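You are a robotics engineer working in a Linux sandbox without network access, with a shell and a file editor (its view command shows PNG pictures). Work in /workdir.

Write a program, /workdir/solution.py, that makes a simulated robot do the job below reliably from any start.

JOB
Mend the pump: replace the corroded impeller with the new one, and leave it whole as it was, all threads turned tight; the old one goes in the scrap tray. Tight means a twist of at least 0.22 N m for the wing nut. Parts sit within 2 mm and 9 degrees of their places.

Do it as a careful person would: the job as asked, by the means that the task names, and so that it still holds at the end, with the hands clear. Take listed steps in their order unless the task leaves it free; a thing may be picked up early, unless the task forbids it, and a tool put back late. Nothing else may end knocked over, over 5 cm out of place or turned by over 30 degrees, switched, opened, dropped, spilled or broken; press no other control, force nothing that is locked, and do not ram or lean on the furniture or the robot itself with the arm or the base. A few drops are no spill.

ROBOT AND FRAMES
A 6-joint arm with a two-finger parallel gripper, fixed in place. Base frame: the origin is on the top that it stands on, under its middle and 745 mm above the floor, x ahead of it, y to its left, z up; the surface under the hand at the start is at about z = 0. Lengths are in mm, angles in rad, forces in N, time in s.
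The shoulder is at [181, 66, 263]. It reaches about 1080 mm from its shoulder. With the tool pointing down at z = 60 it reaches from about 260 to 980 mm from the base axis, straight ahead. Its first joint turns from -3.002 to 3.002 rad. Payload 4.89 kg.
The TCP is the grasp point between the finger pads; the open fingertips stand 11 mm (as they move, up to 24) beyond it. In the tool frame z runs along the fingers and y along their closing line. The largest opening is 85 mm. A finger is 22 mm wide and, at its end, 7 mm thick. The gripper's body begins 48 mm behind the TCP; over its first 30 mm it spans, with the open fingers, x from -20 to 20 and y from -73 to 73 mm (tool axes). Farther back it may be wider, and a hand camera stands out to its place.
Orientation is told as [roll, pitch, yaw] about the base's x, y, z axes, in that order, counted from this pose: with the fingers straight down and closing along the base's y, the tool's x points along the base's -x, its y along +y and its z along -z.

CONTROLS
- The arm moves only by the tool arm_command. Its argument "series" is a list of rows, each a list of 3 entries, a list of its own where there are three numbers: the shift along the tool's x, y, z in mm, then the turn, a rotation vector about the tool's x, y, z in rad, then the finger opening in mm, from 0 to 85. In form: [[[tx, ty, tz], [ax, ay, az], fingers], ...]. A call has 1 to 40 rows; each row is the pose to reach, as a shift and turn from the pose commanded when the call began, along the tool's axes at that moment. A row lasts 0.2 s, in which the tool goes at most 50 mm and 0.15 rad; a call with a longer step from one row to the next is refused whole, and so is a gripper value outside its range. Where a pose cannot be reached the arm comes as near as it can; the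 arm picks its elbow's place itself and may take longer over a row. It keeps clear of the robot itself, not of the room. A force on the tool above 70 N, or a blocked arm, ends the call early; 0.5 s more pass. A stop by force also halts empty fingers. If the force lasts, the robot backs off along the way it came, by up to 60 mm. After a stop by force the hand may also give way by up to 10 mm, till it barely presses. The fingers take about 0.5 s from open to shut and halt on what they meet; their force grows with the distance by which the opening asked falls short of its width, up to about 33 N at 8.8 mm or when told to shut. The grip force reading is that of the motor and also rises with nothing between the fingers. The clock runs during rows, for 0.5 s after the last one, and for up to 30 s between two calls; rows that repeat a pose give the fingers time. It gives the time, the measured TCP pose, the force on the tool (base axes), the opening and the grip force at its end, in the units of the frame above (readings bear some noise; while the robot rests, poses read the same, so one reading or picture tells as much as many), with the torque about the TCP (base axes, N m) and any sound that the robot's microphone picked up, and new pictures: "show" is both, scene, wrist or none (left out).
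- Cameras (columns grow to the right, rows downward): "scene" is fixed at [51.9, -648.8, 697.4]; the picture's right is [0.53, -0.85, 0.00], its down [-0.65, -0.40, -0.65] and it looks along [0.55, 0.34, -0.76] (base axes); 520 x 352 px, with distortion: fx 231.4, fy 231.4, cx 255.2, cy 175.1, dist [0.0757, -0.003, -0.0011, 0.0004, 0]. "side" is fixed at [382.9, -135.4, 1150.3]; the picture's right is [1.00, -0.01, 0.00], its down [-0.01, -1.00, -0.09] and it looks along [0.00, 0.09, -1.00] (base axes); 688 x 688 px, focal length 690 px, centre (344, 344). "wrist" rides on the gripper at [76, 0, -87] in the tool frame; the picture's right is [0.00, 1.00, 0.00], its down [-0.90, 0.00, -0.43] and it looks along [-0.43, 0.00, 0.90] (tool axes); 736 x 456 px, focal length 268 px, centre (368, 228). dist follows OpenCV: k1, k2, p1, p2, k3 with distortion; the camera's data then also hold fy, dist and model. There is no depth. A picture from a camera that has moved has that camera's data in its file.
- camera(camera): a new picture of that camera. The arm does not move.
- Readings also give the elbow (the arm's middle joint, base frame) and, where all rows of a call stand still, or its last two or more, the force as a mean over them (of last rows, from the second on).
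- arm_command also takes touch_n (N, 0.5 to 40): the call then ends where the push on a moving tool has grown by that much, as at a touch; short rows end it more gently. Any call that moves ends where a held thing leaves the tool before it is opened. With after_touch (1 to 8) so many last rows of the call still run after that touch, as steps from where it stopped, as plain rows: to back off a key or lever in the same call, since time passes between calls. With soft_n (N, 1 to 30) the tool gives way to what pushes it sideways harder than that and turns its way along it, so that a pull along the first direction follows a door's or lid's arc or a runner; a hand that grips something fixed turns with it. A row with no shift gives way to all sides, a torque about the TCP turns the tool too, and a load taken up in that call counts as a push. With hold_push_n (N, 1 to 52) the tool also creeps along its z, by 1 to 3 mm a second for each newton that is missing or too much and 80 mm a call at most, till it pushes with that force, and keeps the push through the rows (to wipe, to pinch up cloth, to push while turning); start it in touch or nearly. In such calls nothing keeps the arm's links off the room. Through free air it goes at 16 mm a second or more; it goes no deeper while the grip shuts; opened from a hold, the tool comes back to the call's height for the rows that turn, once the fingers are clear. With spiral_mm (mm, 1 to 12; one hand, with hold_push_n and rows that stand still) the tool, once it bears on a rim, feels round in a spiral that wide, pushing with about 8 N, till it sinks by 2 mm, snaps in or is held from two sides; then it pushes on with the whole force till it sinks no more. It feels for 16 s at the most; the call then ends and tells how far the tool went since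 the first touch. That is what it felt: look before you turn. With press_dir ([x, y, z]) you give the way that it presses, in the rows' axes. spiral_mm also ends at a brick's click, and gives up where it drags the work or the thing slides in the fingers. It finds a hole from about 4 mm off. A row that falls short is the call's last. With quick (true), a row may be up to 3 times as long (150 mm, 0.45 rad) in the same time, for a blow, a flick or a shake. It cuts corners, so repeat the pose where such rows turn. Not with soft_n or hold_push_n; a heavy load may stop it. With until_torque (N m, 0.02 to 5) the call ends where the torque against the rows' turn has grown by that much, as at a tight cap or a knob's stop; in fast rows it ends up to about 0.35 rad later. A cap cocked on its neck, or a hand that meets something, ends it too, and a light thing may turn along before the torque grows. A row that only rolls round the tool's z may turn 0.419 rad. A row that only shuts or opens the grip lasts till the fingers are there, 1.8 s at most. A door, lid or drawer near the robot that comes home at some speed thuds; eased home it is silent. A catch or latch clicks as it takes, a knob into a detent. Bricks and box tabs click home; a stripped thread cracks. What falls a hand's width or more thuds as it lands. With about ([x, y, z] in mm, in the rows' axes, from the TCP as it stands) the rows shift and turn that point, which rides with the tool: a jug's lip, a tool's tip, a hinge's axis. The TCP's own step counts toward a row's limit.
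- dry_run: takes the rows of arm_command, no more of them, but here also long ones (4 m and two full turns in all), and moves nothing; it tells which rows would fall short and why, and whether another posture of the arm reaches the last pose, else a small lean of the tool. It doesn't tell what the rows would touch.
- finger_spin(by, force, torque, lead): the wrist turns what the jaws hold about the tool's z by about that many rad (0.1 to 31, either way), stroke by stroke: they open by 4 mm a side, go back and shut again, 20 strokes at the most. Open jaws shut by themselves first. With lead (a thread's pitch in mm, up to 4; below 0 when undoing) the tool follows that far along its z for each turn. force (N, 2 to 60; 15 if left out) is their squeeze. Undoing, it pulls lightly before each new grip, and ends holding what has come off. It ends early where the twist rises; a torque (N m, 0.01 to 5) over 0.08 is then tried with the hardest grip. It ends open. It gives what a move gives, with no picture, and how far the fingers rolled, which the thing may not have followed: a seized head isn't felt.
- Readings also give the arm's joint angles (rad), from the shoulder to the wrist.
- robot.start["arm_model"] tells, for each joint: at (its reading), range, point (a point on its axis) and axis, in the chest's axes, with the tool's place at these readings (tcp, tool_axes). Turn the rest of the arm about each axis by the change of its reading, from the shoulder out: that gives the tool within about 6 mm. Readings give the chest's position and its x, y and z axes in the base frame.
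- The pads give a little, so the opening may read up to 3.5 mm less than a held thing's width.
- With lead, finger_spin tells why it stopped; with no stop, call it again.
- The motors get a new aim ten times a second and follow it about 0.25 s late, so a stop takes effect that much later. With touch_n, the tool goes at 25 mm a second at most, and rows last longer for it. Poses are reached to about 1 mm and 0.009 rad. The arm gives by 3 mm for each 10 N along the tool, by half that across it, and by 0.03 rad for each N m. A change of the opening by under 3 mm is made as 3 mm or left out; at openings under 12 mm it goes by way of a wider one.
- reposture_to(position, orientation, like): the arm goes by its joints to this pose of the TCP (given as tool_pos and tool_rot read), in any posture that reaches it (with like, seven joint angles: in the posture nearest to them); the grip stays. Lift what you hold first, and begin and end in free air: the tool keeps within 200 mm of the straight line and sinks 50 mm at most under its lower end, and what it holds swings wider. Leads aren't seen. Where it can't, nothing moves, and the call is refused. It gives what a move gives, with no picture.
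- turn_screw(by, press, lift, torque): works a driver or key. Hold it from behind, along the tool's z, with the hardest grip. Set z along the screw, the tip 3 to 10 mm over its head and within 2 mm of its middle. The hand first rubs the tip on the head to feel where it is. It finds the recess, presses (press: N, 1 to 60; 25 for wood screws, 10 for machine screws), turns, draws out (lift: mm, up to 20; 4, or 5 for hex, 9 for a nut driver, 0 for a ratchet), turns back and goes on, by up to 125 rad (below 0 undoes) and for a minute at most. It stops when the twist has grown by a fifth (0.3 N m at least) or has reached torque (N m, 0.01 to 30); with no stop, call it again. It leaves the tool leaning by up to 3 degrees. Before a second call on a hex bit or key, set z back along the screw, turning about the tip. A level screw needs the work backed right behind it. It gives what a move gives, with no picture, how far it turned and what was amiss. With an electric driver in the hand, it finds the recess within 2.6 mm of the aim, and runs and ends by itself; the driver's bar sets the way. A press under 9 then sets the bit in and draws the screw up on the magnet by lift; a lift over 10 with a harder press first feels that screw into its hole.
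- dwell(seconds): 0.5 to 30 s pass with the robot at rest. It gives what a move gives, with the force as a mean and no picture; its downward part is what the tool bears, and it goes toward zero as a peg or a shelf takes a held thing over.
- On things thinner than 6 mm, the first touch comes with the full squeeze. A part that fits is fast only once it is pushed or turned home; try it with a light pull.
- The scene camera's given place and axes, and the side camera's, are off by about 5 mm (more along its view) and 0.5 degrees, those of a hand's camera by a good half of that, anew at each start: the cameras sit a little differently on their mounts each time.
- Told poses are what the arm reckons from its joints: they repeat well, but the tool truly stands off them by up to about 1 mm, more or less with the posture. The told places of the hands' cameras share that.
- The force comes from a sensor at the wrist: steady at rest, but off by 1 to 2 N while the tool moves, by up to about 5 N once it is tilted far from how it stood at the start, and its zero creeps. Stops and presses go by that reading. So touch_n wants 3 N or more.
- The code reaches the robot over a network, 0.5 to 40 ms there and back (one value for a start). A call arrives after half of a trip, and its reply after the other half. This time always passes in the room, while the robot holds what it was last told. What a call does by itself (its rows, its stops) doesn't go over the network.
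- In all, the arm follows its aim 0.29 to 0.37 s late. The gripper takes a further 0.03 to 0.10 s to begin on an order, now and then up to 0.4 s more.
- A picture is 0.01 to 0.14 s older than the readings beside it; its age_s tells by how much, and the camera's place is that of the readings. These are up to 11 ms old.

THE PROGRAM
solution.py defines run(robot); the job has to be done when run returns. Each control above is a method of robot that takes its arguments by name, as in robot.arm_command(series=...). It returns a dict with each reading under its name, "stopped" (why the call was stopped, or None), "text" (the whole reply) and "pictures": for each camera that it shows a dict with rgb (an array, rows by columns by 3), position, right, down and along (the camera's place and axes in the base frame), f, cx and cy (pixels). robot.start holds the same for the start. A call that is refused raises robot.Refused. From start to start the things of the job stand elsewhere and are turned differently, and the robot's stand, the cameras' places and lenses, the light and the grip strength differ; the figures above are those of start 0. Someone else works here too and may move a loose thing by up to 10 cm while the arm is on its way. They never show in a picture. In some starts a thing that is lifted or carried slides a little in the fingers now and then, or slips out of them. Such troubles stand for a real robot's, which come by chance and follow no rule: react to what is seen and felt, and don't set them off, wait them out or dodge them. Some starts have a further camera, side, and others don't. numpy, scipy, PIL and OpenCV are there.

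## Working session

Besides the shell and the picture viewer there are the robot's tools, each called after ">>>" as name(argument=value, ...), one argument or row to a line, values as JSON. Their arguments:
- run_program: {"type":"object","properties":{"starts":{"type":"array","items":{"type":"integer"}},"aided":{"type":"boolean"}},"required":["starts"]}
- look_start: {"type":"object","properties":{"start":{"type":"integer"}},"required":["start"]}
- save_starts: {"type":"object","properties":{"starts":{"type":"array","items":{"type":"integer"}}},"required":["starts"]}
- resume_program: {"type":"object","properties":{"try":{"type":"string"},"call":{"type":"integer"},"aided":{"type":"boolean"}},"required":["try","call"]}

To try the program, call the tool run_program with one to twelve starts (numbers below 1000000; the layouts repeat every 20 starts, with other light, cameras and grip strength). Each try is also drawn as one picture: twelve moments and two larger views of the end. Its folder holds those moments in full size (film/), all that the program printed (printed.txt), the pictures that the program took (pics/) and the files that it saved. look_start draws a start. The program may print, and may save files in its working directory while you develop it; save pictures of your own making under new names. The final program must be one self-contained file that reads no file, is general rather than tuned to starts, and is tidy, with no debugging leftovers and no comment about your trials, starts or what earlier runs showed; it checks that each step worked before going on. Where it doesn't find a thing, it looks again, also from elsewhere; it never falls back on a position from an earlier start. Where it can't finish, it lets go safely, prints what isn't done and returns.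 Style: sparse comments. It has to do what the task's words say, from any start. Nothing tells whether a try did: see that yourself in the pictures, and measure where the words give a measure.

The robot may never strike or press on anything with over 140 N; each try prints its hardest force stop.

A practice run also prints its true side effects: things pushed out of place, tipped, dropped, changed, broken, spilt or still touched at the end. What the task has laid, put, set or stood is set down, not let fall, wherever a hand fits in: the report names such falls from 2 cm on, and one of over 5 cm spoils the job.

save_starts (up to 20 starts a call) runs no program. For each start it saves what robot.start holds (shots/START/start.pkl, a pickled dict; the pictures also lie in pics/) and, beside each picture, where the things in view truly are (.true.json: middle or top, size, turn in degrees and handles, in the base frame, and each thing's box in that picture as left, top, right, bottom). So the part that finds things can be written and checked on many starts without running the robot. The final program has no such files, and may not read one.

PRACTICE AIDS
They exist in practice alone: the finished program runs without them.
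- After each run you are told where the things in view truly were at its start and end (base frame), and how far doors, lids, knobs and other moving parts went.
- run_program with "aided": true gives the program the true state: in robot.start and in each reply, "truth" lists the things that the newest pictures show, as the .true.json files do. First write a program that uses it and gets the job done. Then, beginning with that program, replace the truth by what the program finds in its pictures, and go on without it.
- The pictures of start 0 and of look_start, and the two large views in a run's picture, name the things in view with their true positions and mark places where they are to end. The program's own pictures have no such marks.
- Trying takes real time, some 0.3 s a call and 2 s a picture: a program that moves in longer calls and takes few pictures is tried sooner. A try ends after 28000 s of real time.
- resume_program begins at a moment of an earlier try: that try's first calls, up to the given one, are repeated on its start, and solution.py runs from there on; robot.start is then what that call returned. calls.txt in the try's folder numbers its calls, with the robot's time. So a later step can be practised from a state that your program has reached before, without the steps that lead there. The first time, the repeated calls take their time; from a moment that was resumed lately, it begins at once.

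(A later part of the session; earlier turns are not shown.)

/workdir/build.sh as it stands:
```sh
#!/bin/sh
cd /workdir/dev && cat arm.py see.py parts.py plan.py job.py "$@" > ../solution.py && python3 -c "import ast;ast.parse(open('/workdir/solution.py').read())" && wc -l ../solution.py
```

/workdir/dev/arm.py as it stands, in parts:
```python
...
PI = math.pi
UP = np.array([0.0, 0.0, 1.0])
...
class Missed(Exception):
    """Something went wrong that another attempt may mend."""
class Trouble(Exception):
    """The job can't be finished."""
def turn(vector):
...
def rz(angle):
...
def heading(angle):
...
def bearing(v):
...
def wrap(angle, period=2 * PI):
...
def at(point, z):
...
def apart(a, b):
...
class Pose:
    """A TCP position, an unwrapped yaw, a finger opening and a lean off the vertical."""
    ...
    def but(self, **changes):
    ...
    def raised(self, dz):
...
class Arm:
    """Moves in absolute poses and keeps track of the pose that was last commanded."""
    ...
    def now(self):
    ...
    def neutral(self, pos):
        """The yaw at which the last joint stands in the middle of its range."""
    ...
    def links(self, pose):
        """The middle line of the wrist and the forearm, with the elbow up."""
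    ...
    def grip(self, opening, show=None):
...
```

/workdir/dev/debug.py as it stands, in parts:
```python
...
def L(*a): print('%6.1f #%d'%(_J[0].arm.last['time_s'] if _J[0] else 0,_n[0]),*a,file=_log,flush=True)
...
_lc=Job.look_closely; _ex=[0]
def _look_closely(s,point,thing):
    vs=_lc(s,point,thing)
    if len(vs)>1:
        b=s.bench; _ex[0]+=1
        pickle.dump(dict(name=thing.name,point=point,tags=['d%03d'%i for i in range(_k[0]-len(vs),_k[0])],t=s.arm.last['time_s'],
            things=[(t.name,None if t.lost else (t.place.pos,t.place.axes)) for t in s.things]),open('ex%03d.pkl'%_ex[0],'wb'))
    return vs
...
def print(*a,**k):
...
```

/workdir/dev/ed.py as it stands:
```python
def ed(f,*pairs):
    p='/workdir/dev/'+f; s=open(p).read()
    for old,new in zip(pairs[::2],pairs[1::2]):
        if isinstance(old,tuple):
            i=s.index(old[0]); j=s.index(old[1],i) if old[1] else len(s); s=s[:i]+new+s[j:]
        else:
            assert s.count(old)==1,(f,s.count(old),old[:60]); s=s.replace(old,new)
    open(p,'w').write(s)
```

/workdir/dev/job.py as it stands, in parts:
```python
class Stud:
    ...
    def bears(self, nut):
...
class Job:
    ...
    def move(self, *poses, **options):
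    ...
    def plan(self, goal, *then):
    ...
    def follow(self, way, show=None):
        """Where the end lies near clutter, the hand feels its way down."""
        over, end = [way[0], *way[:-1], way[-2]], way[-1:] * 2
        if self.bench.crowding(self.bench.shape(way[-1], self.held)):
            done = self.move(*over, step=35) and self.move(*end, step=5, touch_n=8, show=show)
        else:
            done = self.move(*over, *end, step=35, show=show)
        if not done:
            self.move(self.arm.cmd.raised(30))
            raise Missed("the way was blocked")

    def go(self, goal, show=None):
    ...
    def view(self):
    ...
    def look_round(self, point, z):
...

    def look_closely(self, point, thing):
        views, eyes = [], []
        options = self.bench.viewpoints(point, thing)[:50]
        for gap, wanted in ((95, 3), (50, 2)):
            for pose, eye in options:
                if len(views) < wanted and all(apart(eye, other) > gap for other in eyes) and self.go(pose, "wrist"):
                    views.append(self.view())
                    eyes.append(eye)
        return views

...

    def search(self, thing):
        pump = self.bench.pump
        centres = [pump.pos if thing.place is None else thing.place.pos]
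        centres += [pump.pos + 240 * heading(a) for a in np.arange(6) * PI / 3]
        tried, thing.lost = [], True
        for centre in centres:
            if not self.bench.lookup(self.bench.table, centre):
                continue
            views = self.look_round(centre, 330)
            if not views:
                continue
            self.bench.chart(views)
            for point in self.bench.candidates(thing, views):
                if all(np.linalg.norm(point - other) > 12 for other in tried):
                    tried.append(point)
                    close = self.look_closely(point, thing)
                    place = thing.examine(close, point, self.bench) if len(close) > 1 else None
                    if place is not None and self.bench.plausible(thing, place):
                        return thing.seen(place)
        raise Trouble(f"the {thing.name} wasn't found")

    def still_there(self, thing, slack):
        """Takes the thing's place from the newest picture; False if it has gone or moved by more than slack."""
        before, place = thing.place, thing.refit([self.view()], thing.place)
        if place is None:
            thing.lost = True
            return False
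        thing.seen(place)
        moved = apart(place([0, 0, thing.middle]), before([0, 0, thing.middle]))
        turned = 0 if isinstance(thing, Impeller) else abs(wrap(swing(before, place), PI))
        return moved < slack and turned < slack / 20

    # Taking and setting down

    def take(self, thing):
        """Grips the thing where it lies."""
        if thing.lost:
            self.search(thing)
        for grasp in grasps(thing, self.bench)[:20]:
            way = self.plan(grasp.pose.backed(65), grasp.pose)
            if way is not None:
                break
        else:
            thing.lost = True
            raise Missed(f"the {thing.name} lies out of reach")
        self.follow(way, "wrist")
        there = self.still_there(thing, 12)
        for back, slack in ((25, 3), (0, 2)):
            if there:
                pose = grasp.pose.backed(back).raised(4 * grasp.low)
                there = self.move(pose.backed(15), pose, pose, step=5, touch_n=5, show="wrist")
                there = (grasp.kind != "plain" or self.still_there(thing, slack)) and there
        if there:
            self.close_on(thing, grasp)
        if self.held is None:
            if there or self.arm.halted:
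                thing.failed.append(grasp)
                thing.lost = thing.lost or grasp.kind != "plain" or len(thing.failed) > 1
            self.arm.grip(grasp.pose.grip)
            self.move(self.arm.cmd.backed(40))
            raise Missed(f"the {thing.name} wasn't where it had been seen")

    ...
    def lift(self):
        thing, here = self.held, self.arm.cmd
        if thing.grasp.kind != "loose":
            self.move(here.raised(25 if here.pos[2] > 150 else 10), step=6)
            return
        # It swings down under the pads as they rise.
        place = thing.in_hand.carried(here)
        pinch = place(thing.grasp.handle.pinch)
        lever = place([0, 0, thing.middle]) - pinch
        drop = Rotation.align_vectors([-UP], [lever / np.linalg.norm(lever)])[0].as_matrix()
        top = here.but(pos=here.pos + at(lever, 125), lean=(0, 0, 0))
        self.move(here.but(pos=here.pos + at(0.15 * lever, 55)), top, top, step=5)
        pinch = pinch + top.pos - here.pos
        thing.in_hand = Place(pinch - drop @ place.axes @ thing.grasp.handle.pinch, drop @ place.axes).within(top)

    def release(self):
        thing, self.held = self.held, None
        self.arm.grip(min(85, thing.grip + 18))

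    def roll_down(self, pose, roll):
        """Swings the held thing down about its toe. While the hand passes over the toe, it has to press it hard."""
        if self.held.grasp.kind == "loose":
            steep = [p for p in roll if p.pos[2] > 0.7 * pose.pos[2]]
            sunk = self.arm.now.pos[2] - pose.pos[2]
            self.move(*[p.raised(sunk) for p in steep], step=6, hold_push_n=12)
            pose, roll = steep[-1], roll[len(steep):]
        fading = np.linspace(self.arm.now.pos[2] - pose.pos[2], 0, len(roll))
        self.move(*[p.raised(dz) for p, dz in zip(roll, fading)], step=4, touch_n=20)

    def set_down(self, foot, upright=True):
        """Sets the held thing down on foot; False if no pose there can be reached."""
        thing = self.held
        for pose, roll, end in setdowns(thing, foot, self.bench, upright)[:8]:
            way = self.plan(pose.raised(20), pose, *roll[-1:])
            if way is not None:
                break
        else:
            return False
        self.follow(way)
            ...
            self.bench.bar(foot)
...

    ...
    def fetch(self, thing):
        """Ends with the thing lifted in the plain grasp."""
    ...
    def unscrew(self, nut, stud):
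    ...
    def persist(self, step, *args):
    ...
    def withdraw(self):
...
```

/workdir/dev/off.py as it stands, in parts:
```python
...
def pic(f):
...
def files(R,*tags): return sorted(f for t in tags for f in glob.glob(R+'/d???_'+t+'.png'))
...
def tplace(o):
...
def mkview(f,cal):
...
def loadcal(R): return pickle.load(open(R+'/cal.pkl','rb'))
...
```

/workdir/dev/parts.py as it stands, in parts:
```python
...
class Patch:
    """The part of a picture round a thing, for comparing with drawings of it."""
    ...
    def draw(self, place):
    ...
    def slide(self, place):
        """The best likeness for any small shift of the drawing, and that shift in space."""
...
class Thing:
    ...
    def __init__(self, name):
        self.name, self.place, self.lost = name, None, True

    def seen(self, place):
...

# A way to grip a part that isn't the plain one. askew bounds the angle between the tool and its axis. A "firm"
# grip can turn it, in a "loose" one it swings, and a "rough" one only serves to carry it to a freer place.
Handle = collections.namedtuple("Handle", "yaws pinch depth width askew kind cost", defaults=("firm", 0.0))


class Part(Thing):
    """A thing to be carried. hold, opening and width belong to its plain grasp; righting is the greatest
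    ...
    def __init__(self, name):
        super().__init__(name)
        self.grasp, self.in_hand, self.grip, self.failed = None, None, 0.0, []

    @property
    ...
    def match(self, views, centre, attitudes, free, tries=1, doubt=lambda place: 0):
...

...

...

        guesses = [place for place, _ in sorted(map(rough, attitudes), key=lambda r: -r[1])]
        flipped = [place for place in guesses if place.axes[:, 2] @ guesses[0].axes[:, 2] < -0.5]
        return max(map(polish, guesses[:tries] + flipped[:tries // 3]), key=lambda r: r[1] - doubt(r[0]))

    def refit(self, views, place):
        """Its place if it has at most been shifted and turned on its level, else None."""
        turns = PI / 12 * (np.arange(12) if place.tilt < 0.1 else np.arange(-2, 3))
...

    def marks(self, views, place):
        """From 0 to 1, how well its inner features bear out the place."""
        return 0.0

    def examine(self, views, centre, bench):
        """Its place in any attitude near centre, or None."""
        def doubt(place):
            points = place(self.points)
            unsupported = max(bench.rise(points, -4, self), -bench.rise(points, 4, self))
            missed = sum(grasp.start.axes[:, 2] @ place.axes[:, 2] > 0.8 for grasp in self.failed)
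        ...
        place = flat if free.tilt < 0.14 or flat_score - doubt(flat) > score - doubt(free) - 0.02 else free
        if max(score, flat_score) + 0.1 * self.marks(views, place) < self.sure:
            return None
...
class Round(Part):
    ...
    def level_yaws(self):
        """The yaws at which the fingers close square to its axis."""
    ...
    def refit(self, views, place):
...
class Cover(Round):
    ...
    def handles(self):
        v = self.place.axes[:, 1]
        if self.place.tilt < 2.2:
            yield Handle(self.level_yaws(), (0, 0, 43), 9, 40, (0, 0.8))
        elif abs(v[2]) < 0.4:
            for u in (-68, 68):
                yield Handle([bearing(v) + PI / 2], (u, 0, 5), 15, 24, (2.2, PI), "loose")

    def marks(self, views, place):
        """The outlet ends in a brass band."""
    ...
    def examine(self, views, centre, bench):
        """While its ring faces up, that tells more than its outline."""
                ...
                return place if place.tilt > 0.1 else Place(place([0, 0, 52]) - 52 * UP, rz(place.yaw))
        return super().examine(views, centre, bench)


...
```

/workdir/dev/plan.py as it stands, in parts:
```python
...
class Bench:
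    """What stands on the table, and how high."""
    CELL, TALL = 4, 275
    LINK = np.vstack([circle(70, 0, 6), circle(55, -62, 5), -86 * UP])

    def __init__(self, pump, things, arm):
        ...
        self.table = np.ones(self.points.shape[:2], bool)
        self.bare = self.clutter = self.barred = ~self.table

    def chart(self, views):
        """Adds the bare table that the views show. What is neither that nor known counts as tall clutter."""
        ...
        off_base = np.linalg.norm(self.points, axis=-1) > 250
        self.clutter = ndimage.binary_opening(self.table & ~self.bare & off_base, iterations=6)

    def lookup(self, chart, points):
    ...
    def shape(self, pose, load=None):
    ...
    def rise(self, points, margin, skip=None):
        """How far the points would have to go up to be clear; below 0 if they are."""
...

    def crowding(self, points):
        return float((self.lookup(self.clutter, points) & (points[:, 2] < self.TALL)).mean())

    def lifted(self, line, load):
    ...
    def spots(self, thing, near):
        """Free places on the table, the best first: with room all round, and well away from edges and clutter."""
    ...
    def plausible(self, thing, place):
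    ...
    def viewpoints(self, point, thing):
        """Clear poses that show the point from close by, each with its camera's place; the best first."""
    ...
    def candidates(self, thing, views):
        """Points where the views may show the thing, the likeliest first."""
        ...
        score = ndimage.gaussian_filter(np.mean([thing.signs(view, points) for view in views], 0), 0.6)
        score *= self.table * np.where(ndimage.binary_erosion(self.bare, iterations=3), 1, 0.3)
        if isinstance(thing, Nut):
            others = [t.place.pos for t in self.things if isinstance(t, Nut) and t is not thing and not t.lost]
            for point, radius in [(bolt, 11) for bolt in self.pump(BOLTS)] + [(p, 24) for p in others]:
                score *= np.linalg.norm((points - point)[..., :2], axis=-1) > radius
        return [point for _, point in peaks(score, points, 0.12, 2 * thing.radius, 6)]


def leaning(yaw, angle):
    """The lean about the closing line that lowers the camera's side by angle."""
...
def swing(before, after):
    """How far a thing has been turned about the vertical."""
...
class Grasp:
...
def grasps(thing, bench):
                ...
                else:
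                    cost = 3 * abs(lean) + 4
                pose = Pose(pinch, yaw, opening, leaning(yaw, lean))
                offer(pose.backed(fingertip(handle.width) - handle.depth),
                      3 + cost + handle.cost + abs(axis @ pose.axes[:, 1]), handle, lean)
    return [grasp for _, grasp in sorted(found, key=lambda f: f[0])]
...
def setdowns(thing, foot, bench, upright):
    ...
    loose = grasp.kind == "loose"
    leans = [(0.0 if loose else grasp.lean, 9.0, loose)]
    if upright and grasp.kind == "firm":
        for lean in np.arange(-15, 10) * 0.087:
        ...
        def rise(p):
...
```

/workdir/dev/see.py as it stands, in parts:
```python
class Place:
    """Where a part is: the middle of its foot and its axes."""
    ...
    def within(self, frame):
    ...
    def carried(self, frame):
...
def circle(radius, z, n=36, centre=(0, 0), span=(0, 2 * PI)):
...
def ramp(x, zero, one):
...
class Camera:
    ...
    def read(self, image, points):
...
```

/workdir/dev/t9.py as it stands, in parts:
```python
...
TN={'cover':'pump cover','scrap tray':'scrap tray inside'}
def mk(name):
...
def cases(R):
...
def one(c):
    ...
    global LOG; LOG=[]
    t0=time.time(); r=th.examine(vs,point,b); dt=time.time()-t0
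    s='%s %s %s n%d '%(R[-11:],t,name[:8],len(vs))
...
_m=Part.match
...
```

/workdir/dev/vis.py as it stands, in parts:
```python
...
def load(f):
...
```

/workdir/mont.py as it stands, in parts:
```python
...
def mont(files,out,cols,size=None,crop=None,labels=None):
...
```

View /workdir/v/a.png

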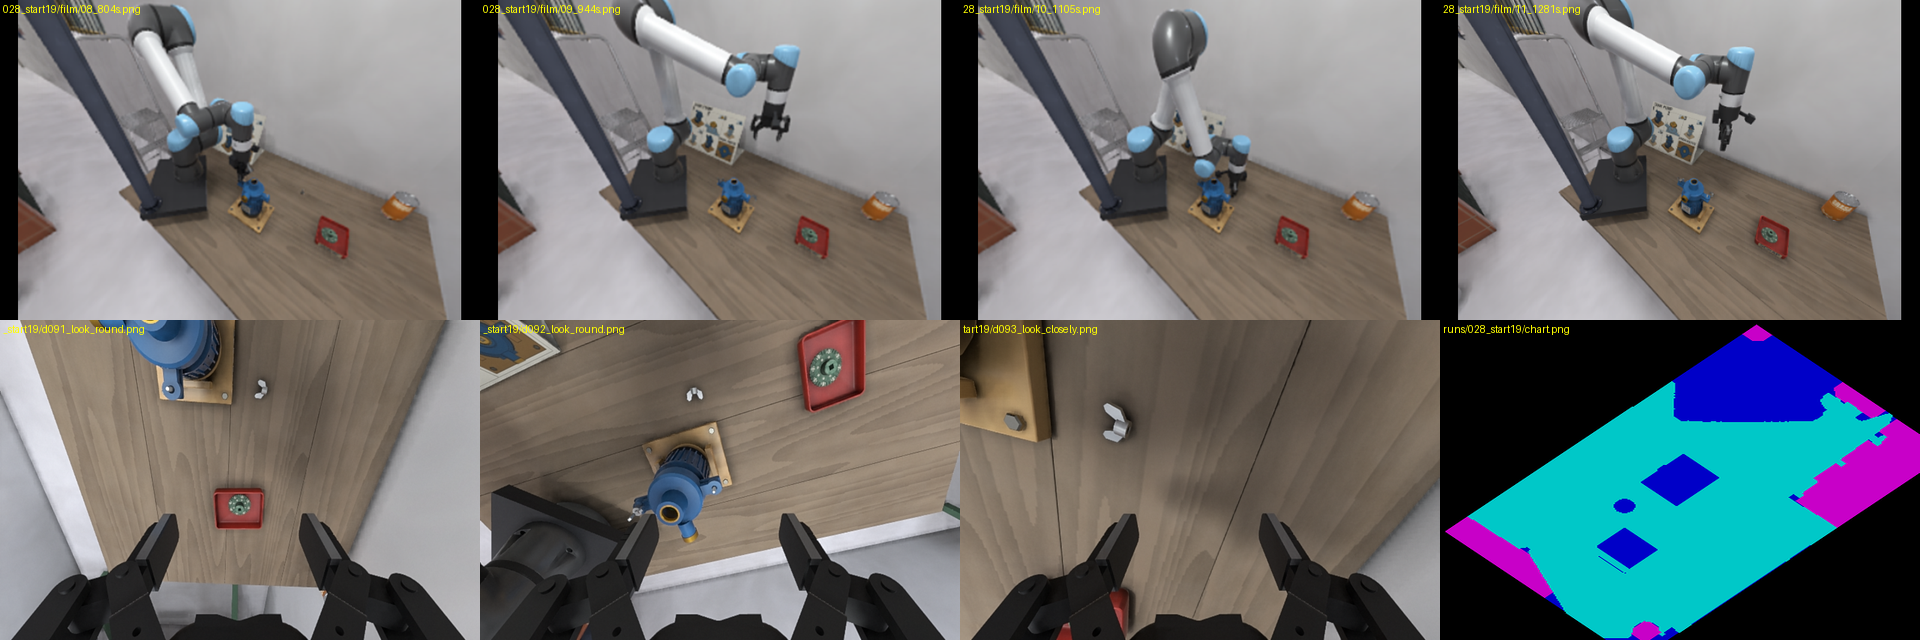

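```bash
cd /workdir/dev; cat > t10.py <<'E'
exec(open('/workdir/dev/off.py').read())
st=pickle.load(open('/workdir/shots/19/start.pkl','rb'))
class R: start=st
a=Arm(R); print(a.pivot,a.offset,a.forearm_offset,a.upper_arm,a.forearm,a.hand_length,a.wrist_length)
print(np.round(st['arm_model']['point']),st['arm_model']['axis'],st['arm_model']['tcp'])
for p in (Pose([492,-127,39.3],-.25,53),Pose([504.7,-150.1,36],.64,53,[-.1,.14,0]),Pose([500.4,-150.2,30.2],.64,53,[-.1,.14,0]),Pose([502.4,-148.9,22.8],-2.51,53,[-.15,.21,0])):
    l=a.links(p); print(np.round(l[:9]-[362,-203.5,0]).tolist())
E
python3 t10.py; grep -h "was blocked" ../runs/0*/log.txt | cut -c1-220 | head -30; cat ../runs/028_start19/printed.txt | tail -5
```

```text
[ 59.8  -0.1 263. ] 133.9720111977872 7.0302084096729445 425.01202583244225 391.9441889429625 242.06231999999997 99.97578043648527
[[  60.    0.    0.]
 [ 197.  -20.    0.]
 [ 197.  -20.    0.]
 [  68.    9.  425.]
 [  13. -374.  362.]
 [ 139. -392.  362.]
 [ 125. -491.  262.]] [[0.0, 0.0, 1.0], [0.9898, -0.1422, 0.0], [0.0, 0.0, 0.0], [0.9898, -0.1422, 0.0], [-0.9898, 0.1422, 0.0], [0.1422, 0.9898, -0.0007], [-0.0002, -0.0006, -1.0]] [124.7, -491.5, 120.4]
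[[130.0, 76.0, 281.0], [88.0, 104.0, 281.0], [47.0, 132.0, 281.0], [23.0, 97.0, 281.0], [-0.0, 61.0, 281.0], [-24.0, 26.0, 281.0], [-37.0, 35.0, 322.0], [-50.0, 44.0, 362.0], [-64.0, 53.0, 403.0]]
[[176.0, 77.0, 274.0], [133.0, 103.0, 278.0], [90.0, 128.0, 282.0], [69.0, 92.0, 282.0], [48.0, 55.0, 282.0], [26.0, 19.0, 282.0], [10.0, 28.0, 321.0], [-7.0, 38.0, 360.0], [-23.0, 47.0, 399.0]]
[[172.0, 77.0, 269.0], [129.0, 103.0, 272.0], [86.0, 128.0, 276.0], [65.0, 92.0, 276.0], [43.0, 56.0, 276.0], [22.0, 19.0, 276.0], [6.0, 28.0, 315.0], [-9.0, 38.0, 355.0], [-25.0, 47.0, 395.0]]
[[191.0, 91.0, 257.0], [147.0, 114.0, 263.0], [103.0, 138.0, 268.0], [83.0, 100.0, 268.0], [63.0, 63.0, 268.0], [43.0, 26.0, 268.0], [27.0, 34.0, 308.0], [11.0, 43.0, 347.0], [-5.0, 52.0, 387.0]]
  16.0 #20 PRINT Trying again: the way was blocked
 246.0 #85 park/set_down 37  [474.5, -536.7, 104.6] [0.56, 0.13, -2.58] w 33.8 F [-0.4, 1.3, 0.1] Tz -0.03 stopped in row 18: the arm was blocked (forearm on something outside);   
 251.3 #86 PRINT Trying again: the way was blocked
 251.3 #88 park/set_down 17  [459.0, -538.0, 119.4] [0.6, 0.64, -2.81] w 33.8 F [0.3, 1.6, 0.2] Tz -0.15 stopped in row 10: the arm was blocked (forearm on something outside);   
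 255.7 #89 PRINT Trying again: the way was blocked
 255.7 #91 park/set_down 15  [448.3, -554.5, 74.0] [0.0, 1.22, 2.79] w 33.8 F [0.7, 1.6, 0.8] Tz -0.21 stopped in row 15: the arm was blocked (forearm on something outside);   
 261.1 #92 PRINT Trying again: the way was blocked
 261.1 #94 park/set_down 7  [440.5, -558.4, 73.3] [0.0, 1.22, 2.78] w 33.8 F [1.3, 1.6, 0.9] Tz -0.23 stopped in row 7: the arm was blocked (forearm on something outside);    
 265.1 #95 PRINT Trying again: the way was blocked
 265.1 #97 park/set_down 7  [432.4, -562.5, 76.9] [0.05, 1.23, 2.82] w 33.8 F [0.8, 1.9, 0.3] Tz -0.24 stopped in row 7: the arm was blocked (forearm on something outside);    
 269.4 #98 PRINT Trying again: the way was blocked
 269.4 #100 park/set_down 7  [421.2, -565.9, 72.7] [0.01, 1.22, 2.75] w 33.8 F [1.1, 1.9, 0.4] Tz -0.26 stopped in row 7: the arm was blocked (forearm on something outside);    
 273.4 #101 PRINT Trying again: the way was blocked
 273.4 #101 PRINT Stopped: the way was blocked. Not done: taking off the first wing nut, taking off the second wing nut, lifting off the cover, scrapping the corroded impeller, fitting the new impeller, fitting the cover
 273.4 #103 park/set_down 7  [408.8, -570.0, 73.2] [0.01, 1.22, 2.73] w 33.8 F [1.0, 1.4, 0.4] Tz -0.19 stopped in row 7: the arm was blocked (forearm on something outside);    
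 277.5 #105 run/withdraw 28 {'touch_n': 3} [408.9, -570.0, 72.9] [0.02, 1.22, 2.74] w 33.8 F [1.5, 1.7, 1.0] Tz -0.26 stopped in row 18: the arm was blocked (forearm on something outside);   
 431.0 #151 fetch/take 13 {'touch_n': 5} [166.0, -400.9, 54.6] [-0.03, 1.0, -0.09] w 53.2 F [-1.4, 0.6, 1.4] Tz 0.14 stopped in row 6: the arm was blocked (forearm on something outside);    d037_take
 506.7 #167 PRINT Trying again: the way was blocked
 557.4 #184 PRINT Trying again: the way was blocked
 406.3 #209 PRINT Trying again: the way was blocked
 568.2 #161 PRINT Trying again: the way was blocked
1149.1 #364 PRINT Trying again: the way was blocked
1435.2 #439 PRINT Trying again: the way was blocked
1712.6 #514 PRINT Trying again: the way was blocked
1966.0 #583 PRINT Trying again: the way was blocked
1966.0 #583 PRINT Stopped: the way was blocked. Not done: fitting the cover, screwing on the second wing nut, screwing on the first wing nut.
 931.3 #348 take/close_on 10 {'touch_n': 3} [504.7, -150.1, 36.0] [-0.0, 0.17, 0.64] w 53.1 F [-0.5, -0.1, -1.4] Tz -0.02 stopped in row 10: the arm was blocked (forearm on something outside);   
 988.6 #369 take/close_on 10 {'touch_n': 3} [505.3, -150.9, 36.8] [-0.01, 0.17, 0.63] w 52.8 F [-0.9, -1.0, -1.3] Tz -0.01 stopped in row 10: the arm was blocked (forearm on something outside);   
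1098.1 #411 take/close_on 10 {'touch_n': 3} [492.0, -127.0, 39.3] [-0.01, -0.01, -0.25] w 53.1 F [-0.8, -0.9, 0.3] Tz 0.01 stopped in row 7: the arm was blocked (forearm on something outside);    
1149.9 #432 take/close_on 10 {'touch_n': 3} [493.1, -127.6, 40.1] [0.0, 0.01, 2.87] w 53.1 F [-0.9, -1.0, -1.3] Tz 0.0 stopped in row 7: the arm was blocked (forearm on something outside);    
1106 Trying again: the first wing nut wasn't where it had been seen
1158 Trying again: the first wing nut wasn't where it had been seen
1212 Trying again: the first wing nut wasn't where it had been seen
1268 Trying again: the first wing nut wasn't where it had been seen
1268 Stopped: the first wing nut wasn't where it had been seen. Not done: screwing on the first wing nut.
```

```bash
cd /workdir/dev
cat > t11.py <<'E'
# candidate scores on logged look_round triples
exec(open('/workdir/dev/t9.py').read().split("if __name__")[0])
def rounds(R):
    pics=[]
    for l in open(R+'/log.txt'):
        m=re.search(r' (d\d\d\d_\w+)',l)
        if m: pics.append(R+'/'+m.group(1)+'.png')
        m=re.search(r'> candidates (.*?) (\[.*\]) ',l)
        if m and float(l.split()[0])>60: yield R,l.split()[0],m.group(1),[p for p in pics[-3:] if 'round' in p]
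_pk=peaks; last=[]
def peaks(*a):
    r=_pk(*a); last[:]=r; return r
def job(c):
    R,t,name,fs=c; cal=loadcal(R); vs=[mkview(f,cal) for f in fs]; th=mk(name); T={}
    for v in vs:
        for o in json.loads(v.picture['truth']): T[(o['name'],tuple(np.round(np.array(o.get('centre',o.get('top')))/5)))]=o
    nm=TN.get(name,'wing nut' if 'nut' in name else name); eye=np.mean([v.picture['tool_pos'] for v in vs],0)
    mine=[o for o in T.values() if o['name']==nm]
    if not mine: return '%s %s %s not in view'%(R[-11:],t,name)
    o=min(mine,key=lambda o:apart(o.get('centre',o.get('top')),eye)); others=[]
    for q in T.values():
        n={'pump cover':'cover','scrap tray inside':'scrap tray'}.get(q['name'],q['name'])
        if q is o or n not in('cover','scrap tray','wing nut','new impeller','corroded impeller') or q['name']=='scrap tray': continue
        x=mk(n); p=tplace(q); p.pos[2]=0 if 'tray' in n else p.pos[2]; x.seen(p); others.append(x)
    b=Bench(Place(cal['c'],rz(cal['yaw'])),others+[th],None)
    b.chart([mkview(f,cal) for f in files(R,'look_round')[:3]]); b.chart(vs); b.candidates(th,vs)
    q=np.array(o.get('centre',o.get('top')),float)
    tr=[s for s,p in last if apart(p,q)<20+th.radius*.4]; fa=[(round(s,2),p.round().astype(int).tolist()) for s,p in last if apart(p,q)>=20+th.radius*.4]
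    return '%s %s %s z%d t%s true %.2f false %s'%(R[-11:],t,name[:9],q[2],o.get('tilt'),max(tr+[0]),fa[:1])
if __name__=='__main__':
    cs=[];seen=set()
    for g in sys.argv[1:]:
        for R in sorted(glob.glob('/workdir/runs/'+g)):
            for c in rounds(R):
                k=(c[0],c[2],tuple(np.round(np.array(pic(c[3][0])['tool_pos'][:2])/60)))
                if k not in seen: seen.add(k); cs.append(c)
    with mp.Pool(2) as p: out=p.map(job,cs)
    pickle.dump(out,open('/tmp/cands.pkl','wb'))
    for kind in ('nut','first win','second wi','cover','new imp','corroded'):
        rows=[s for s in out if ' '+kind in s and 'true' in s]
        if not rows: continue
        tr=np.array([float(s.split('true ')[1].split()[0]) for s in rows]); fa=np.array([eval(s.split('false ')[1])[0][0] if s.split('false ')[1]!='[]' else 0 for s in rows])
        print(kind,len(rows),'true',np.sort(tr).round(2)[:12],np.median(tr),'false',np.sort(fa)[::-1].round(2)[:8])
        for s,a,b in zip(rows,tr,fa):
            if a<b+.05: print('   ',s)
E
OMP_NUM_THREADS=1 python3 t11.py '028_*' '025_*' 2>&1 | cut -c1-200 | tail -50
```

```text
Traceback (most recent call last):
  File "/workdir/dev/t11.py", line 35, in <module>
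    k=(c[0],c[2],tuple(np.round(np.array(pic(c[3][0])['tool_pos'][:2])/60)))
                                             ~~~~^^^
IndexError: list index out of range
```

```bash
cd /workdir/dev; sed -i "s/            for c in rounds(R):/            for c in [c for c in rounds(R) if c[3]]:/" t11.py; OMP_NUM_THREADS=1 python3 t11.py '028_*' '025_*' 2>&1 | cut -c1-200 | tail -50
```

```text
first win 16 true [0.39 0.44 0.49 0.67 0.71 0.75 0.75 0.75 0.76 0.78 0.79 0.79] 0.755 false [0.38 0.33 0.32 0.31 0.31 0.31 0.31 0.31]
second wi 13 true [0.67 0.69 0.71 0.73 0.73 0.74 0.76 0.77 0.77 0.78 0.81 0.81] 0.76 false [0.45 0.38 0.33 0.32 0.3  0.29 0.28 0.27]
cover 24 true [0.62 0.67 0.79 0.8  0.81 0.82 0.83 0.84 0.87 0.88 0.89 0.89] 0.895 false [0.57 0.57 0.56 0.54 0.53 0.53 0.52 0.51]
new imp 12 true [0.23 0.27 0.28 0.29 0.3  0.32 0.33 0.58 0.8  0.86 0.95 0.99] 0.325 false [0.15 0.15 0.13 0.   0.   0.   0.   0.  ]
corroded 13 true [0.89 0.94 0.95 0.95 0.95 0.96 0.96 0.96 0.97 0.97 0.99 0.99] 0.96 false [0.47 0.44 0.42 0.39 0.31 0.3  0.3  0.29]
```

```bash
cd /workdir/dev; cp -r /workdir/dev /workdir/dev_bak2; python3 - <<'E'
from ed import ed
ed('plan.py',
'''    LINK = np.vstack([circle(70, 0, 6), circle(55, -62, 5), -86 * UP])
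''','''    LINK = np.vstack([circle(70, 0, 6), circle(64, -42, 12), circle(44, -68, 9), circle(20, -81, 5), -85 * UP])
''',
'''        self.clutter = ndimage.binary_opening(self.table & ~self.bare & off_base, iterations=6)
''','''        unknown = ndimage.binary_closing(self.table & ~self.bare & off_base, iterations=8)
        self.clutter = ndimage.binary_opening(unknown, iterations=6)
        self.leeway = ndimage.distance_transform_edt(~self.clutter) * self.CELL
''',
'''        self.bare = self.clutter = self.barred = ~self.table
''','''        self.bare = self.clutter = self.barred = ~self.table
        self.leeway = np.full(self.table.shape, math.inf)
''',
'''    def crowding(self, points):
        return float((self.lookup(self.clutter, points) & (points[:, 2] < self.TALL)).mean())
''','''    def crowding(self, points, margin=0.0):
        return float(((self.lookup(self.leeway, points) <= margin) & (points[:, 2] < self.TALL)).mean())
''',
'''        score *= self.table * np.where(ndimage.binary_erosion(self.bare, iterations=3), 1, 0.3)
''','''        score *= self.table * np.where(ndimage.binary_erosion(self.bare, iterations=3), 1, 0.3)
        score *= np.linalg.norm(self.points, axis=-1) > 240
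''',
'''        return [point for _, point in peaks(score, points, 0.12, 2 * thing.radius, 6)]
''','''        return [point for _, point in peaks(score, points, max(0.12, 0.7 * score.max()), 2 * thing.radius, 3)]
''',
'''                else:
                    cost = 3 * abs(lean) + 4
                pose = Pose(pinch, yaw, opening, leaning(yaw, lean))
''','''                else:
                    cost = 3 * abs(lean) + 4
                pose = Pose(pinch, yaw, opening, leaning(yaw, lean) + handle.cant)
''',
'''    leans = [(0.0 if loose else grasp.lean, 9.0, loose)]
''','''    leans = [(grasp.lean, 9.0, loose)]
''',
)
ed('parts.py',
'''# A way to grip a part that isn't the plain one. askew bounds the angle between the tool and its axis. A "firm"
# grip can turn it, in a "loose" one it swings, and a "rough" one only serves to carry it to a freer place.
Handle = collections.namedtuple("Handle", "yaws pinch depth width askew kind cost", defaults=("firm", 0.0))
''','''# A way to grip a part that isn't the plain one. askew bounds the angle between the tool and its axis; cant tips the
# closing line. A "firm" grip can turn it, in a "loose" one it swings, a "rough" one only carries it to a freer place.
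Handle = collections.namedtuple("Handle", "yaws pinch depth width askew kind cost cant", defaults=("firm", 0.0, 0.0))
''',
'''        v = self.place.axes[:, 1]
        if self.place.tilt < 2.2:
            yield Handle(self.level_yaws(), (0, 0, 43), 9, 40, (0, 0.8))
        elif abs(v[2]) < 0.4:
            for u in (-68, 68):
                yield Handle([bearing(v) + PI / 2], (u, 0, 5), 15, 24, (2.2, PI), "loose")
''','''        """The neck; if that is down, the outlet or a lug, whichever doesn't point at the table."""
        u, v, _ = self.place.axes.T
        if self.place.tilt < 2.2:
            yield Handle(self.level_yaws(), (0, 0, 43), 9, 40, (0, 0.8))
        for pinch, out, across, width, cost in (((0, -62, 16), -v, u, 26, 0), ((68, 0, 5), u, v, 24, 1.5),
                                                ((-68, 0, 5), -u, v, 24, 1.5)):
            if self.place.tilt > 1.2 and out[2] > -0.3 and abs(across[2]) < 0.7:
                yaw, cant = bearing(across) - PI / 2, math.asin(across[2])
                yield Handle([yaw], pinch, 12, width, (0, PI), "loose", cost + 3 * abs(cant), cant * heading(yaw))
''',
'''    def marks(self, views, place):
        """The outlet ends in a brass band."""
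        band = place(circle(8, 72, 12, (0, 16)) @ turn([-PI / 2, 0, 0]))
        return float(ramp(max(view.read(view.brass, band).mean() for view in views), 0.1, 0.5))
''','''    def marks(self, views, place):
        """The outlet ends in a brass band, and a neck that faces the camera shows its ring."""
        band, ring = place(circle(8, 72, 12, (0, 16)) @ turn([-PI / 2, 0, 0])), place(circle(14, 52, 24))
        sights = [view.origin - ring[0] for view in views]
        rings = [view.read(cv2.dilate(view.brass, np.ones((7, 7))), ring).mean() for view, sight in zip(views, sights)
                 if sight @ place.axes[:, 2] > 0.4 * np.linalg.norm(sight)]
        return float(ramp(max(view.read(view.brass, band).mean() for view in views), 0.1, 0.5)
                     - ramp(max(rings, default=1), 0.4, 0.1))
''',
'''    def examine(self, views, centre, bench):
        """While its ring''','''    def examine(self, views, centre, bench, grace):
        """While its ring''',
'''        return super().examine(views, centre, bench)
''','''        return super().examine(views, centre, bench, grace)
''',
'''    def examine(self, views, centre, bench):
        """Its place in any attitude near centre, or None."""
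''','''    def examine(self, views, centre, bench, grace):
        """Its place in any attitude near centre, or None. grace lowers the likeness that is asked for."""
''',
'''0.1 * self.marks(views, place) < self.sure:''','''0.1 * self.marks(views, place) < self.sure - grace:''',
'''    def examine(self, views, centre, bench):
        return self.refit''','''    def examine(self, views, centre, bench, grace):
        return self.refit''',
'''        guesses = [place for place, _ in sorted(map(rough, attitudes), key=lambda r: -r[1])]
        flipped = [place for place in guesses if place.axes[:, 2] @ guesses[0].axes[:, 2] < -0.5]
        return max(map(polish, guesses[:tries] + flipped[:tries // 3]), key=lambda r: r[1] - doubt(r[0]))
''','''        guesses = [place for place, _ in sorted(map(rough, attitudes), key=lambda r: -r[1])]
        flipped = [place for place in guesses if place.axes[:, 2] @ guesses[0].axes[:, 2] < -0.5]
        overturned = [place for place in guesses if place.tilt > 3]
        guesses = guesses[:tries] + flipped[:tries // 3] + overturned[:tries // 4]
        return max(map(polish, guesses), key=lambda r: r[1] - doubt(r[0]))
''')
ed('job.py',
'''        if self.bench.crowding(self.bench.shape(way[-1], self.held)):
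''','''        if self.bench.crowding(self.bench.shape(way[-1], self.held), 50):
''',
'''    def look_closely(self, point, thing):
        views, eyes = [], []
        options = self.bench.viewpoints(point, thing)[:50]
''','''    def look_closely(self, point, thing, looks):
        """Views from sides that lie well apart; others for each look that has gone before."""
        views, eyes = [], []
        options = self.bench.viewpoints(point, thing)[:50]
        options = options[4 * looks:] + options[:4 * looks]
''',
('    def search(self, thing):','    # Taking and setting down'),
'''    def search(self, thing):
        """Looks where the thing was last, then all round the pump."""
        pump, tried, thing.lost = self.bench.pump.pos, [], True
        last = pump if thing.place is None else thing.place.pos
        for centre in [last, last, pump] + [pump + 240 * heading(a) for a in np.arange(6) * PI / 3]:
            views = self.look_round(centre, 330) if self.bench.lookup(self.bench.table, centre) else []
            if not views:
                continue
            self.bench.chart(views)
            for point in self.bench.candidates(thing, views):
                looks = sum(apart(point, other) < 15 for other in tried)
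                if looks < 3:
                    tried.append(point)
                    close = self.look_closely(point, thing, looks + len(thing.failed))
                    place = thing.examine(close, point, self.bench, 0.04 * looks) if len(close) > 1 else None
                    if place is not None and self.bench.plausible(thing, place):
                        return thing.seen(place)
        raise Trouble(f"the {thing.name} wasn't found")

    def still_there(self, thing, slack, trusted=False):
        """Takes the thing's place from the newest picture; False if it has moved by more than slack,
        or if it isn't made out and its place isn't trusted."""
        before, place = thing.place, thing.refit([self.view()], thing.place)
        if place is None:
            thing.lost = not trusted
            return trusted
        thing.seen(place)
        moved = apart(place([0, 0, thing.middle]), before([0, 0, thing.middle]))
        turned = 0 if isinstance(thing, Impeller) else abs(wrap(swing(before, place), PI))
        return moved < slack and turned < slack / 20

''',
'''        if thing.lost:
            self.search(thing)
        for grasp in grasps''','''        just_found = thing.lost
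        if just_found:
            self.search(thing)
        for grasp in grasps''',
'''        there = self.still_there(thing, 12)
''','''        there = self.still_there(thing, 12, just_found)
''',
'''self.still_there(thing, slack)) and there''','''self.still_there(thing, slack, just_found)) and there''',
'''thing.lost = thing.lost or grasp.kind != "plain" or len(thing.failed) > 1''','''thing.lost = thing.lost or just_found or len(thing.failed) > 1''',
('        # It swings down under the pads as they rise.','    def release(self):'),
'''        # It swings down under the pads as they rise. Leaning away from its neck drags it nearer to the plumb.
        grasp, place = thing.grasp, thing.in_hand.carried(here)
        lever = place([0, 0, grasp.handle.pinch[2]]) - place(grasp.handle.pinch)
        hanging = Rotation.align_vectors([-UP, here.but(lean=(0, 0, 0)).axes[:, 1]], [lever, here.axes[:, 1]])[0]
        axes = hanging.as_matrix() @ place.axes
        grasp.lean = math.copysign(0.33, axes[:, 2] @ heading(here.yaw))
        top = here.but(pos=here.pos + at(lever, 125), lean=(0, 0, 0))
        leant = top.but(lean=leaning(top.yaw, grasp.lean))
        self.move(here.but(pos=here.pos + at(0.15 * lever, 55)), top, top, leant, leant, step=5)
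        pinch = leant.pos + leant.axes @ thing.in_hand(grasp.handle.pinch)
        thing.in_hand = Place(pinch - axes @ grasp.handle.pinch, axes).within(leant)

''',
('    def roll_down(self, pose, roll):','    def set_down('),
'''    def roll_down(self, pose, roll):
        """Swings the held thing down about its toe. While the hand passes over the toe, it has to press it hard."""
        thing = self.held
        if thing.grasp.kind == "loose":
            steep = [p for p in roll if p.pos[2] > 0.8 * pose.pos[2]]
            sunk = self.arm.now.pos[2] - pose.pos[2]
            self.move(*[p.raised(sunk) for p in steep], step=6, hold_push_n=12)
            pose, roll = steep[-1], roll[len(steep):]
        fading = np.linspace(self.arm.now.pos[2] - pose.pos[2], 0, len(roll))
        self.move(*[p.raised(dz) for p, dz in zip(roll, fading)], step=4, touch_n=20)
        if self.arm.now.pos[2] > roll[-1].pos[2] + 25:
            self.move(self.arm.cmd.but(pos=at(self.arm.cmd.pos, pose.pos[2] + 50)), step=8)
            raise Missed(f"the {thing.name} wouldn't lie down")

''')
ed('parts.py',
'''        self.name, self.place, self.lost = name, None, True
''','''        self.name, self.place, self.lost, self.failed = name, None, True, []
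''',
'''        self.grasp, self.in_hand, self.grip, self.failed = None, None, 0.0, []
''','''        self.grasp, self.in_hand, self.grip = None, None, 0.0
''')
ed('debug.py',
'''def _look_closely(s,point,thing):
    vs=_lc(s,point,thing)''','''def _look_closely(s,point,thing,n):
    vs=_lc(s,point,thing,n)''')
ed('t9.py','r=th.examine(vs,point,b)','r=th.examine(vs,point,b,0)')
E
cat > loop.py <<'E'


# ---- dev harness: drops one kind of thing again and again (not part of the final program)
import random
_rng=random.Random()
def _drop(s,way):
    t=s.held; rows=s.arm.rows(way,35); k=_rng.randrange(0,len(rows))
    if HIGH and _rng.random()<HIGH:
        ks=[i for i,p in enumerate(rows) if p.pos[2]>200 and apart(p.pos,s.bench.pump.pos)>40]
        k=_rng.choice(ks) if ks else k
    op=t.grip+(30 if _rng.random()<.5 else 12)
    part=rows[:k]+[p.but(grip=op) for p in rows[k:k+3]]
    L('SABOTAGE',t.name,'at',part[-1].pos.round(),k,len(rows))
    s.arm.move(*part,step=50); s.arm.grip(op); s.arm.move(s.arm.cmd.raised(50)); s.arm.grip(0)
    try: s.move(s.arm.cmd)
    except Missed: pass
def _loop(robot):
    s=Job(robot); s.persist(s.survey)
    kind=_rng.choice(KINDS); L('PRINT kind',kind)
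    if kind in('cover','old'):
        for n,st in zip(s.nuts,s.studs): s.persist(s.take_off,n,st)
        s.persist(s.lift_cover); t=s.cover if kind=='cover' else s.old
        seat=s.bench.pump([0,0,236 if kind=='cover' else 220])
    elif kind=='nut':
        i=_rng.randrange(2); t=s.nuts[i]; s.persist(s.take_off,t,s.studs[i]); seat=at(s.studs[i].foot,222)
    else:
        t=s.new; seat=s.bench.pump([0,0,270])
    s.persist(s.fetch,t); n=0
    while s.arm.last['time_s']<UNTIL:
        home=s.arm.cmd; spot=_rng.choice(s.bench.spots(t,seat)[:4])
        y=s.arm.neutral(seat)
        if kind=='cover': y+=wrap(s.bench.pump.yaw-t.in_hand.carried(Pose(seat,y,0)).yaw)
        else: y+=_rng.uniform(-1,1)
        try:
            if not s.go(Pose(seat,y,0)): L('no way to seat')
            way=s.plan(Pose(at(spot,t.hold+20),s.arm.neutral(spot)+_rng.uniform(-1,1),0))
            if way is None: continue
            if _rng.random()<.4:
                s.follow(way); way=s.plan(Pose(seat,y,0))
                if way is None: continue
            _drop(s,way)
        except Missed as m: L('PRINT real',m)
        t0=s.arm.last['time_s']; n+=1
        def again():
            if kind=='nut' and s.held is None:
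                s.search(t) if t.lost else 0
                if s.studs[i].bears(t): L('PRINT back on stud'); s.unscrew(t,s.studs[i]); s.lift(); return
                t.lost=True if False else t.lost
            s.fetch(t)
        try: s.persist(s.fetch,t)
        except (Trouble,Missed) as e: L('PRINT FAIL',n,e); print('FAIL',kind,n,e); break
        L('PRINT RECOVERED',n,'in %.0f'%(s.arm.last['time_s']-t0))
    print('END',kind,n)
    s.withdraw()
_run=_loop
E
echo "KINDS=['cover'];HIGH=.6;UNTIL=1100" > conf.py; cd ..; ./build.sh debug.py loop.py conf.py; cd dev;  OMP_NUM_THREADS=1 python3 t9.py cover '028_*' 2>&1 | cut -c1-200
```

```text
1857 ../solution.py
/028_start0 451.8 cover n3 ok  true [ 703. -422.   26.] t0 err 0.7 tilt 0 | s0.84 s0.87 1s
/028_start0 505.9 cover n3 ok  true [ 703. -421.   26.] t0 err 0.9 tilt 0 | s0.83 s0.80 1s
/028_start1 573.8 cover n3 ok  true [ 433. -395.   29.] t5 err 3.0 tilt 0 | s0.81 s0.86 1s
/028_start1 611.3 cover n3 ok  true [ 433. -395.   29.] t5 err 2.9 tilt 0 | s0.88 s0.90 1s
028_start11 330.3 cover n3 BAD true [ 643. -116.   26.] t180 err 25.1 tilt 10 | s0.27 m0.91/t10/k0.36 m0.84/t0/k-0.77 16s
028_start11 392.8 cover n3 BAD true [ 643. -116.   26.] t180 err 24.7 tilt 10 | s0.28 m0.91/t10/k0.27 m0.84/t0/k-0.73 16s
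028_start11 422.7 cover n3 ok  false cand | s0.17 m0.11/t137/k0.96 m0.11/t0/k-0.22 22s
028_start11 453.3 cover n3 ok  false cand | s0.15 m0.83/t171/k0.49 m0.71/t0/k-1.00 10s
028_start11 470.1 cover n3 ok  false cand | s0.26 m0.69/t88/k1.00 m0.58/t0/k0.00 13s
028_start11 510.2 cover n3 ok  false cand | s0.17 m0.04/t100/k0.00 m0.04/t0/k-1.00 19s
028_start11 533.8 cover n3 ok  false cand | s0.12 m0.86/t167/k0.00 m0.79/t0/k-0.69 6s
028_start14 402.4 cover n3 ok  true [ 366. -328.   36.] t13 err 0.9 tilt 13 | s0.92 s0.91 1s
028_start14 662.8 cover n3 ok  true [ 327. -446.   26.] t180 err 1.8 tilt 178 | s0.30 m0.96/t178/k1.00 m0.91/t0/k0.22 16s
028_start14 747.1 cover n3 ok  true [ 430. -471.   27.] t139 err 1.4 tilt 139 | s0.36 m0.95/t139/k1.00 m0.79/t0/k0.26 14s
028_start14 835.1 cover n3 ok  true [ 526. -586.   27.] t139 err 1.4 tilt 139 | s0.32 m0.96/t139/k1.00 m0.79/t0/k0.00 15s
028_start14 922.3 cover n3 ok  true [ 602. -616.   27.] t139 err 0.9 tilt 139 | s0.30 m0.95/t139/k1.00 m0.80/t0/k0.29 15s
028_start14 1006.5 cover n3 ok  true [ 598. -611.   27.] t139 err 0.8 tilt 139 | s0.30 m0.95/t139/k1.00 m0.80/t0/k0.35 15s
028_start14 1101.6 cover n3 ok  true [ 640. -684.   27.] t136 err 1.4 tilt 136 | s0.27 m0.96/t136/k1.00 m0.79/t0/k0.00 15s
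028_start15 341.1 cover n3 ok  true [ 439. -518.   26.] t0 err 1.2 tilt 0 | s0.78 s0.89 2s
/028_start3 395.2 cover n3 ok  true [ 436. -639.   26.] t0 err 0.8 tilt 0 | s0.88 s0.85 1s
/028_start3 449.2 cover n3 ok  true [ 436. -639.   26.] t0 err 0.5 tilt 0 | s0.84 s0.90 1s
/028_start4 738.7 cover n3 ok  true [ 540. -211.   26.] t0 err 0.9 tilt 0 | s0.87 s0.89 1s
/028_start4 792.8 cover n3 ok  true [ 473. -229.   26.] t0 err 0.8 tilt 0 | s0.92 s0.89 1s
/028_start6 599.4 cover n3 ok  true [ 502. -560.   26.] t0 err 0.7 tilt 0 | s0.94 s0.92 1s
/028_start6 639.2 cover n3 ok  true [ 451. -512.   26.] t0 err 0.5 tilt 0 | s0.94 s0.89 1s
/028_start8 342.4 cover n3 ok  true [ 463. -155.   41.] t126 err 1.0 tilt 126 | s0.08 m0.95/t126/k1.00 m0.74/t0/k-1.00 15s
/028_start8 382.1 cover n3 ok  true [ 463. -155.   41.] t126 err 0.8 tilt 126 | s0.11 m0.96/t126/k1.00 m0.75/t0/k-1.00 15s
```

```bash
cd /workdir/dev; cat > t12.py <<'E'
exec(open('/workdir/dev/t9.py').read().split("if __name__")[0])
c=[c for c in cases('/workdir/runs/028_start11') if 'cover' in c[2]][0]
def m3(s,views,centre,att,free,tries=1,doubt=lambda p:0):
    r=_m(s,views,centre,att,free,tries,doubt); print('centre',centre,'res',r[0].pos,math.degrees(r[0].tilt),r[1],doubt(r[0]))
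    if tries>1:
        ps=[Patch(s,v,centre) for v in views]
        for k in range(14):
            A=rz(k*PI/7)@turn([PI,0,0]); p=Place(centre-27*A[:,2],A)
            print(k,np.round([q.slide(p)[0] for q in ps],2),end='; ')
        r2=_m(s,views,np.array([646,-132,26.]),[rz(k*PI/7)@turn([PI,0,0]) for k in range(14)],free,1,doubt); print('true',r2[0].pos,math.degrees(r2[0].tilt),r2[1],doubt(r2[0]))
        ims=[(np.dstack([q.shown,q.draw(x),q.clear*.4])*255).astype(np.uint8) for x in (r[0],r2[0]) for q in ps]
        mont(ims,'/workdir/v/a.png',3,(350,350))
    return r
Part.match=m3
print(one(c))
E
OMP_NUM_THREADS=1 python3 t12.py
```

```text
centre [ 649.   -129.94   40.88] res [ 643.82 -132.21   27.13] 10.313043903451694 0.9067798256874084 -0.03611111044883728
0 [0.76 0.77 0.79]; 1 [0.64 0.66 0.7 ]; 2 [0.54 0.57 0.61]; 3 [0.56 0.58 0.62]; 4 [0.77 0.78 0.77]; 5 [0.56 0.58 0.6 ]; 6 [0.55 0.58 0.6 ]; 7 [0.69 0.7  0.72]; 8 [0.65 0.66 0.67]; 9 [0.58 0.61 0.61]; 10 [0.63 0.64 0.65]; 11 [0.71 0.76 0.74]; 12 [0.56 0.59 0.64]; 13 [0.54 0.57 0.64]; true [ 645.71 -131.88   52.25] 179.1817976657803 0.9424287676811218 -0.1
centre [ 647.69 -129.31   53.69] res [ 646.13 -130.86   28.11] 0.0 0.8369329571723938 0
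028_start11 330.3 cover n3 BAD true [ 643. -116.   26.] t180 err 25.1 tilt 10 | s0.27 17s
```

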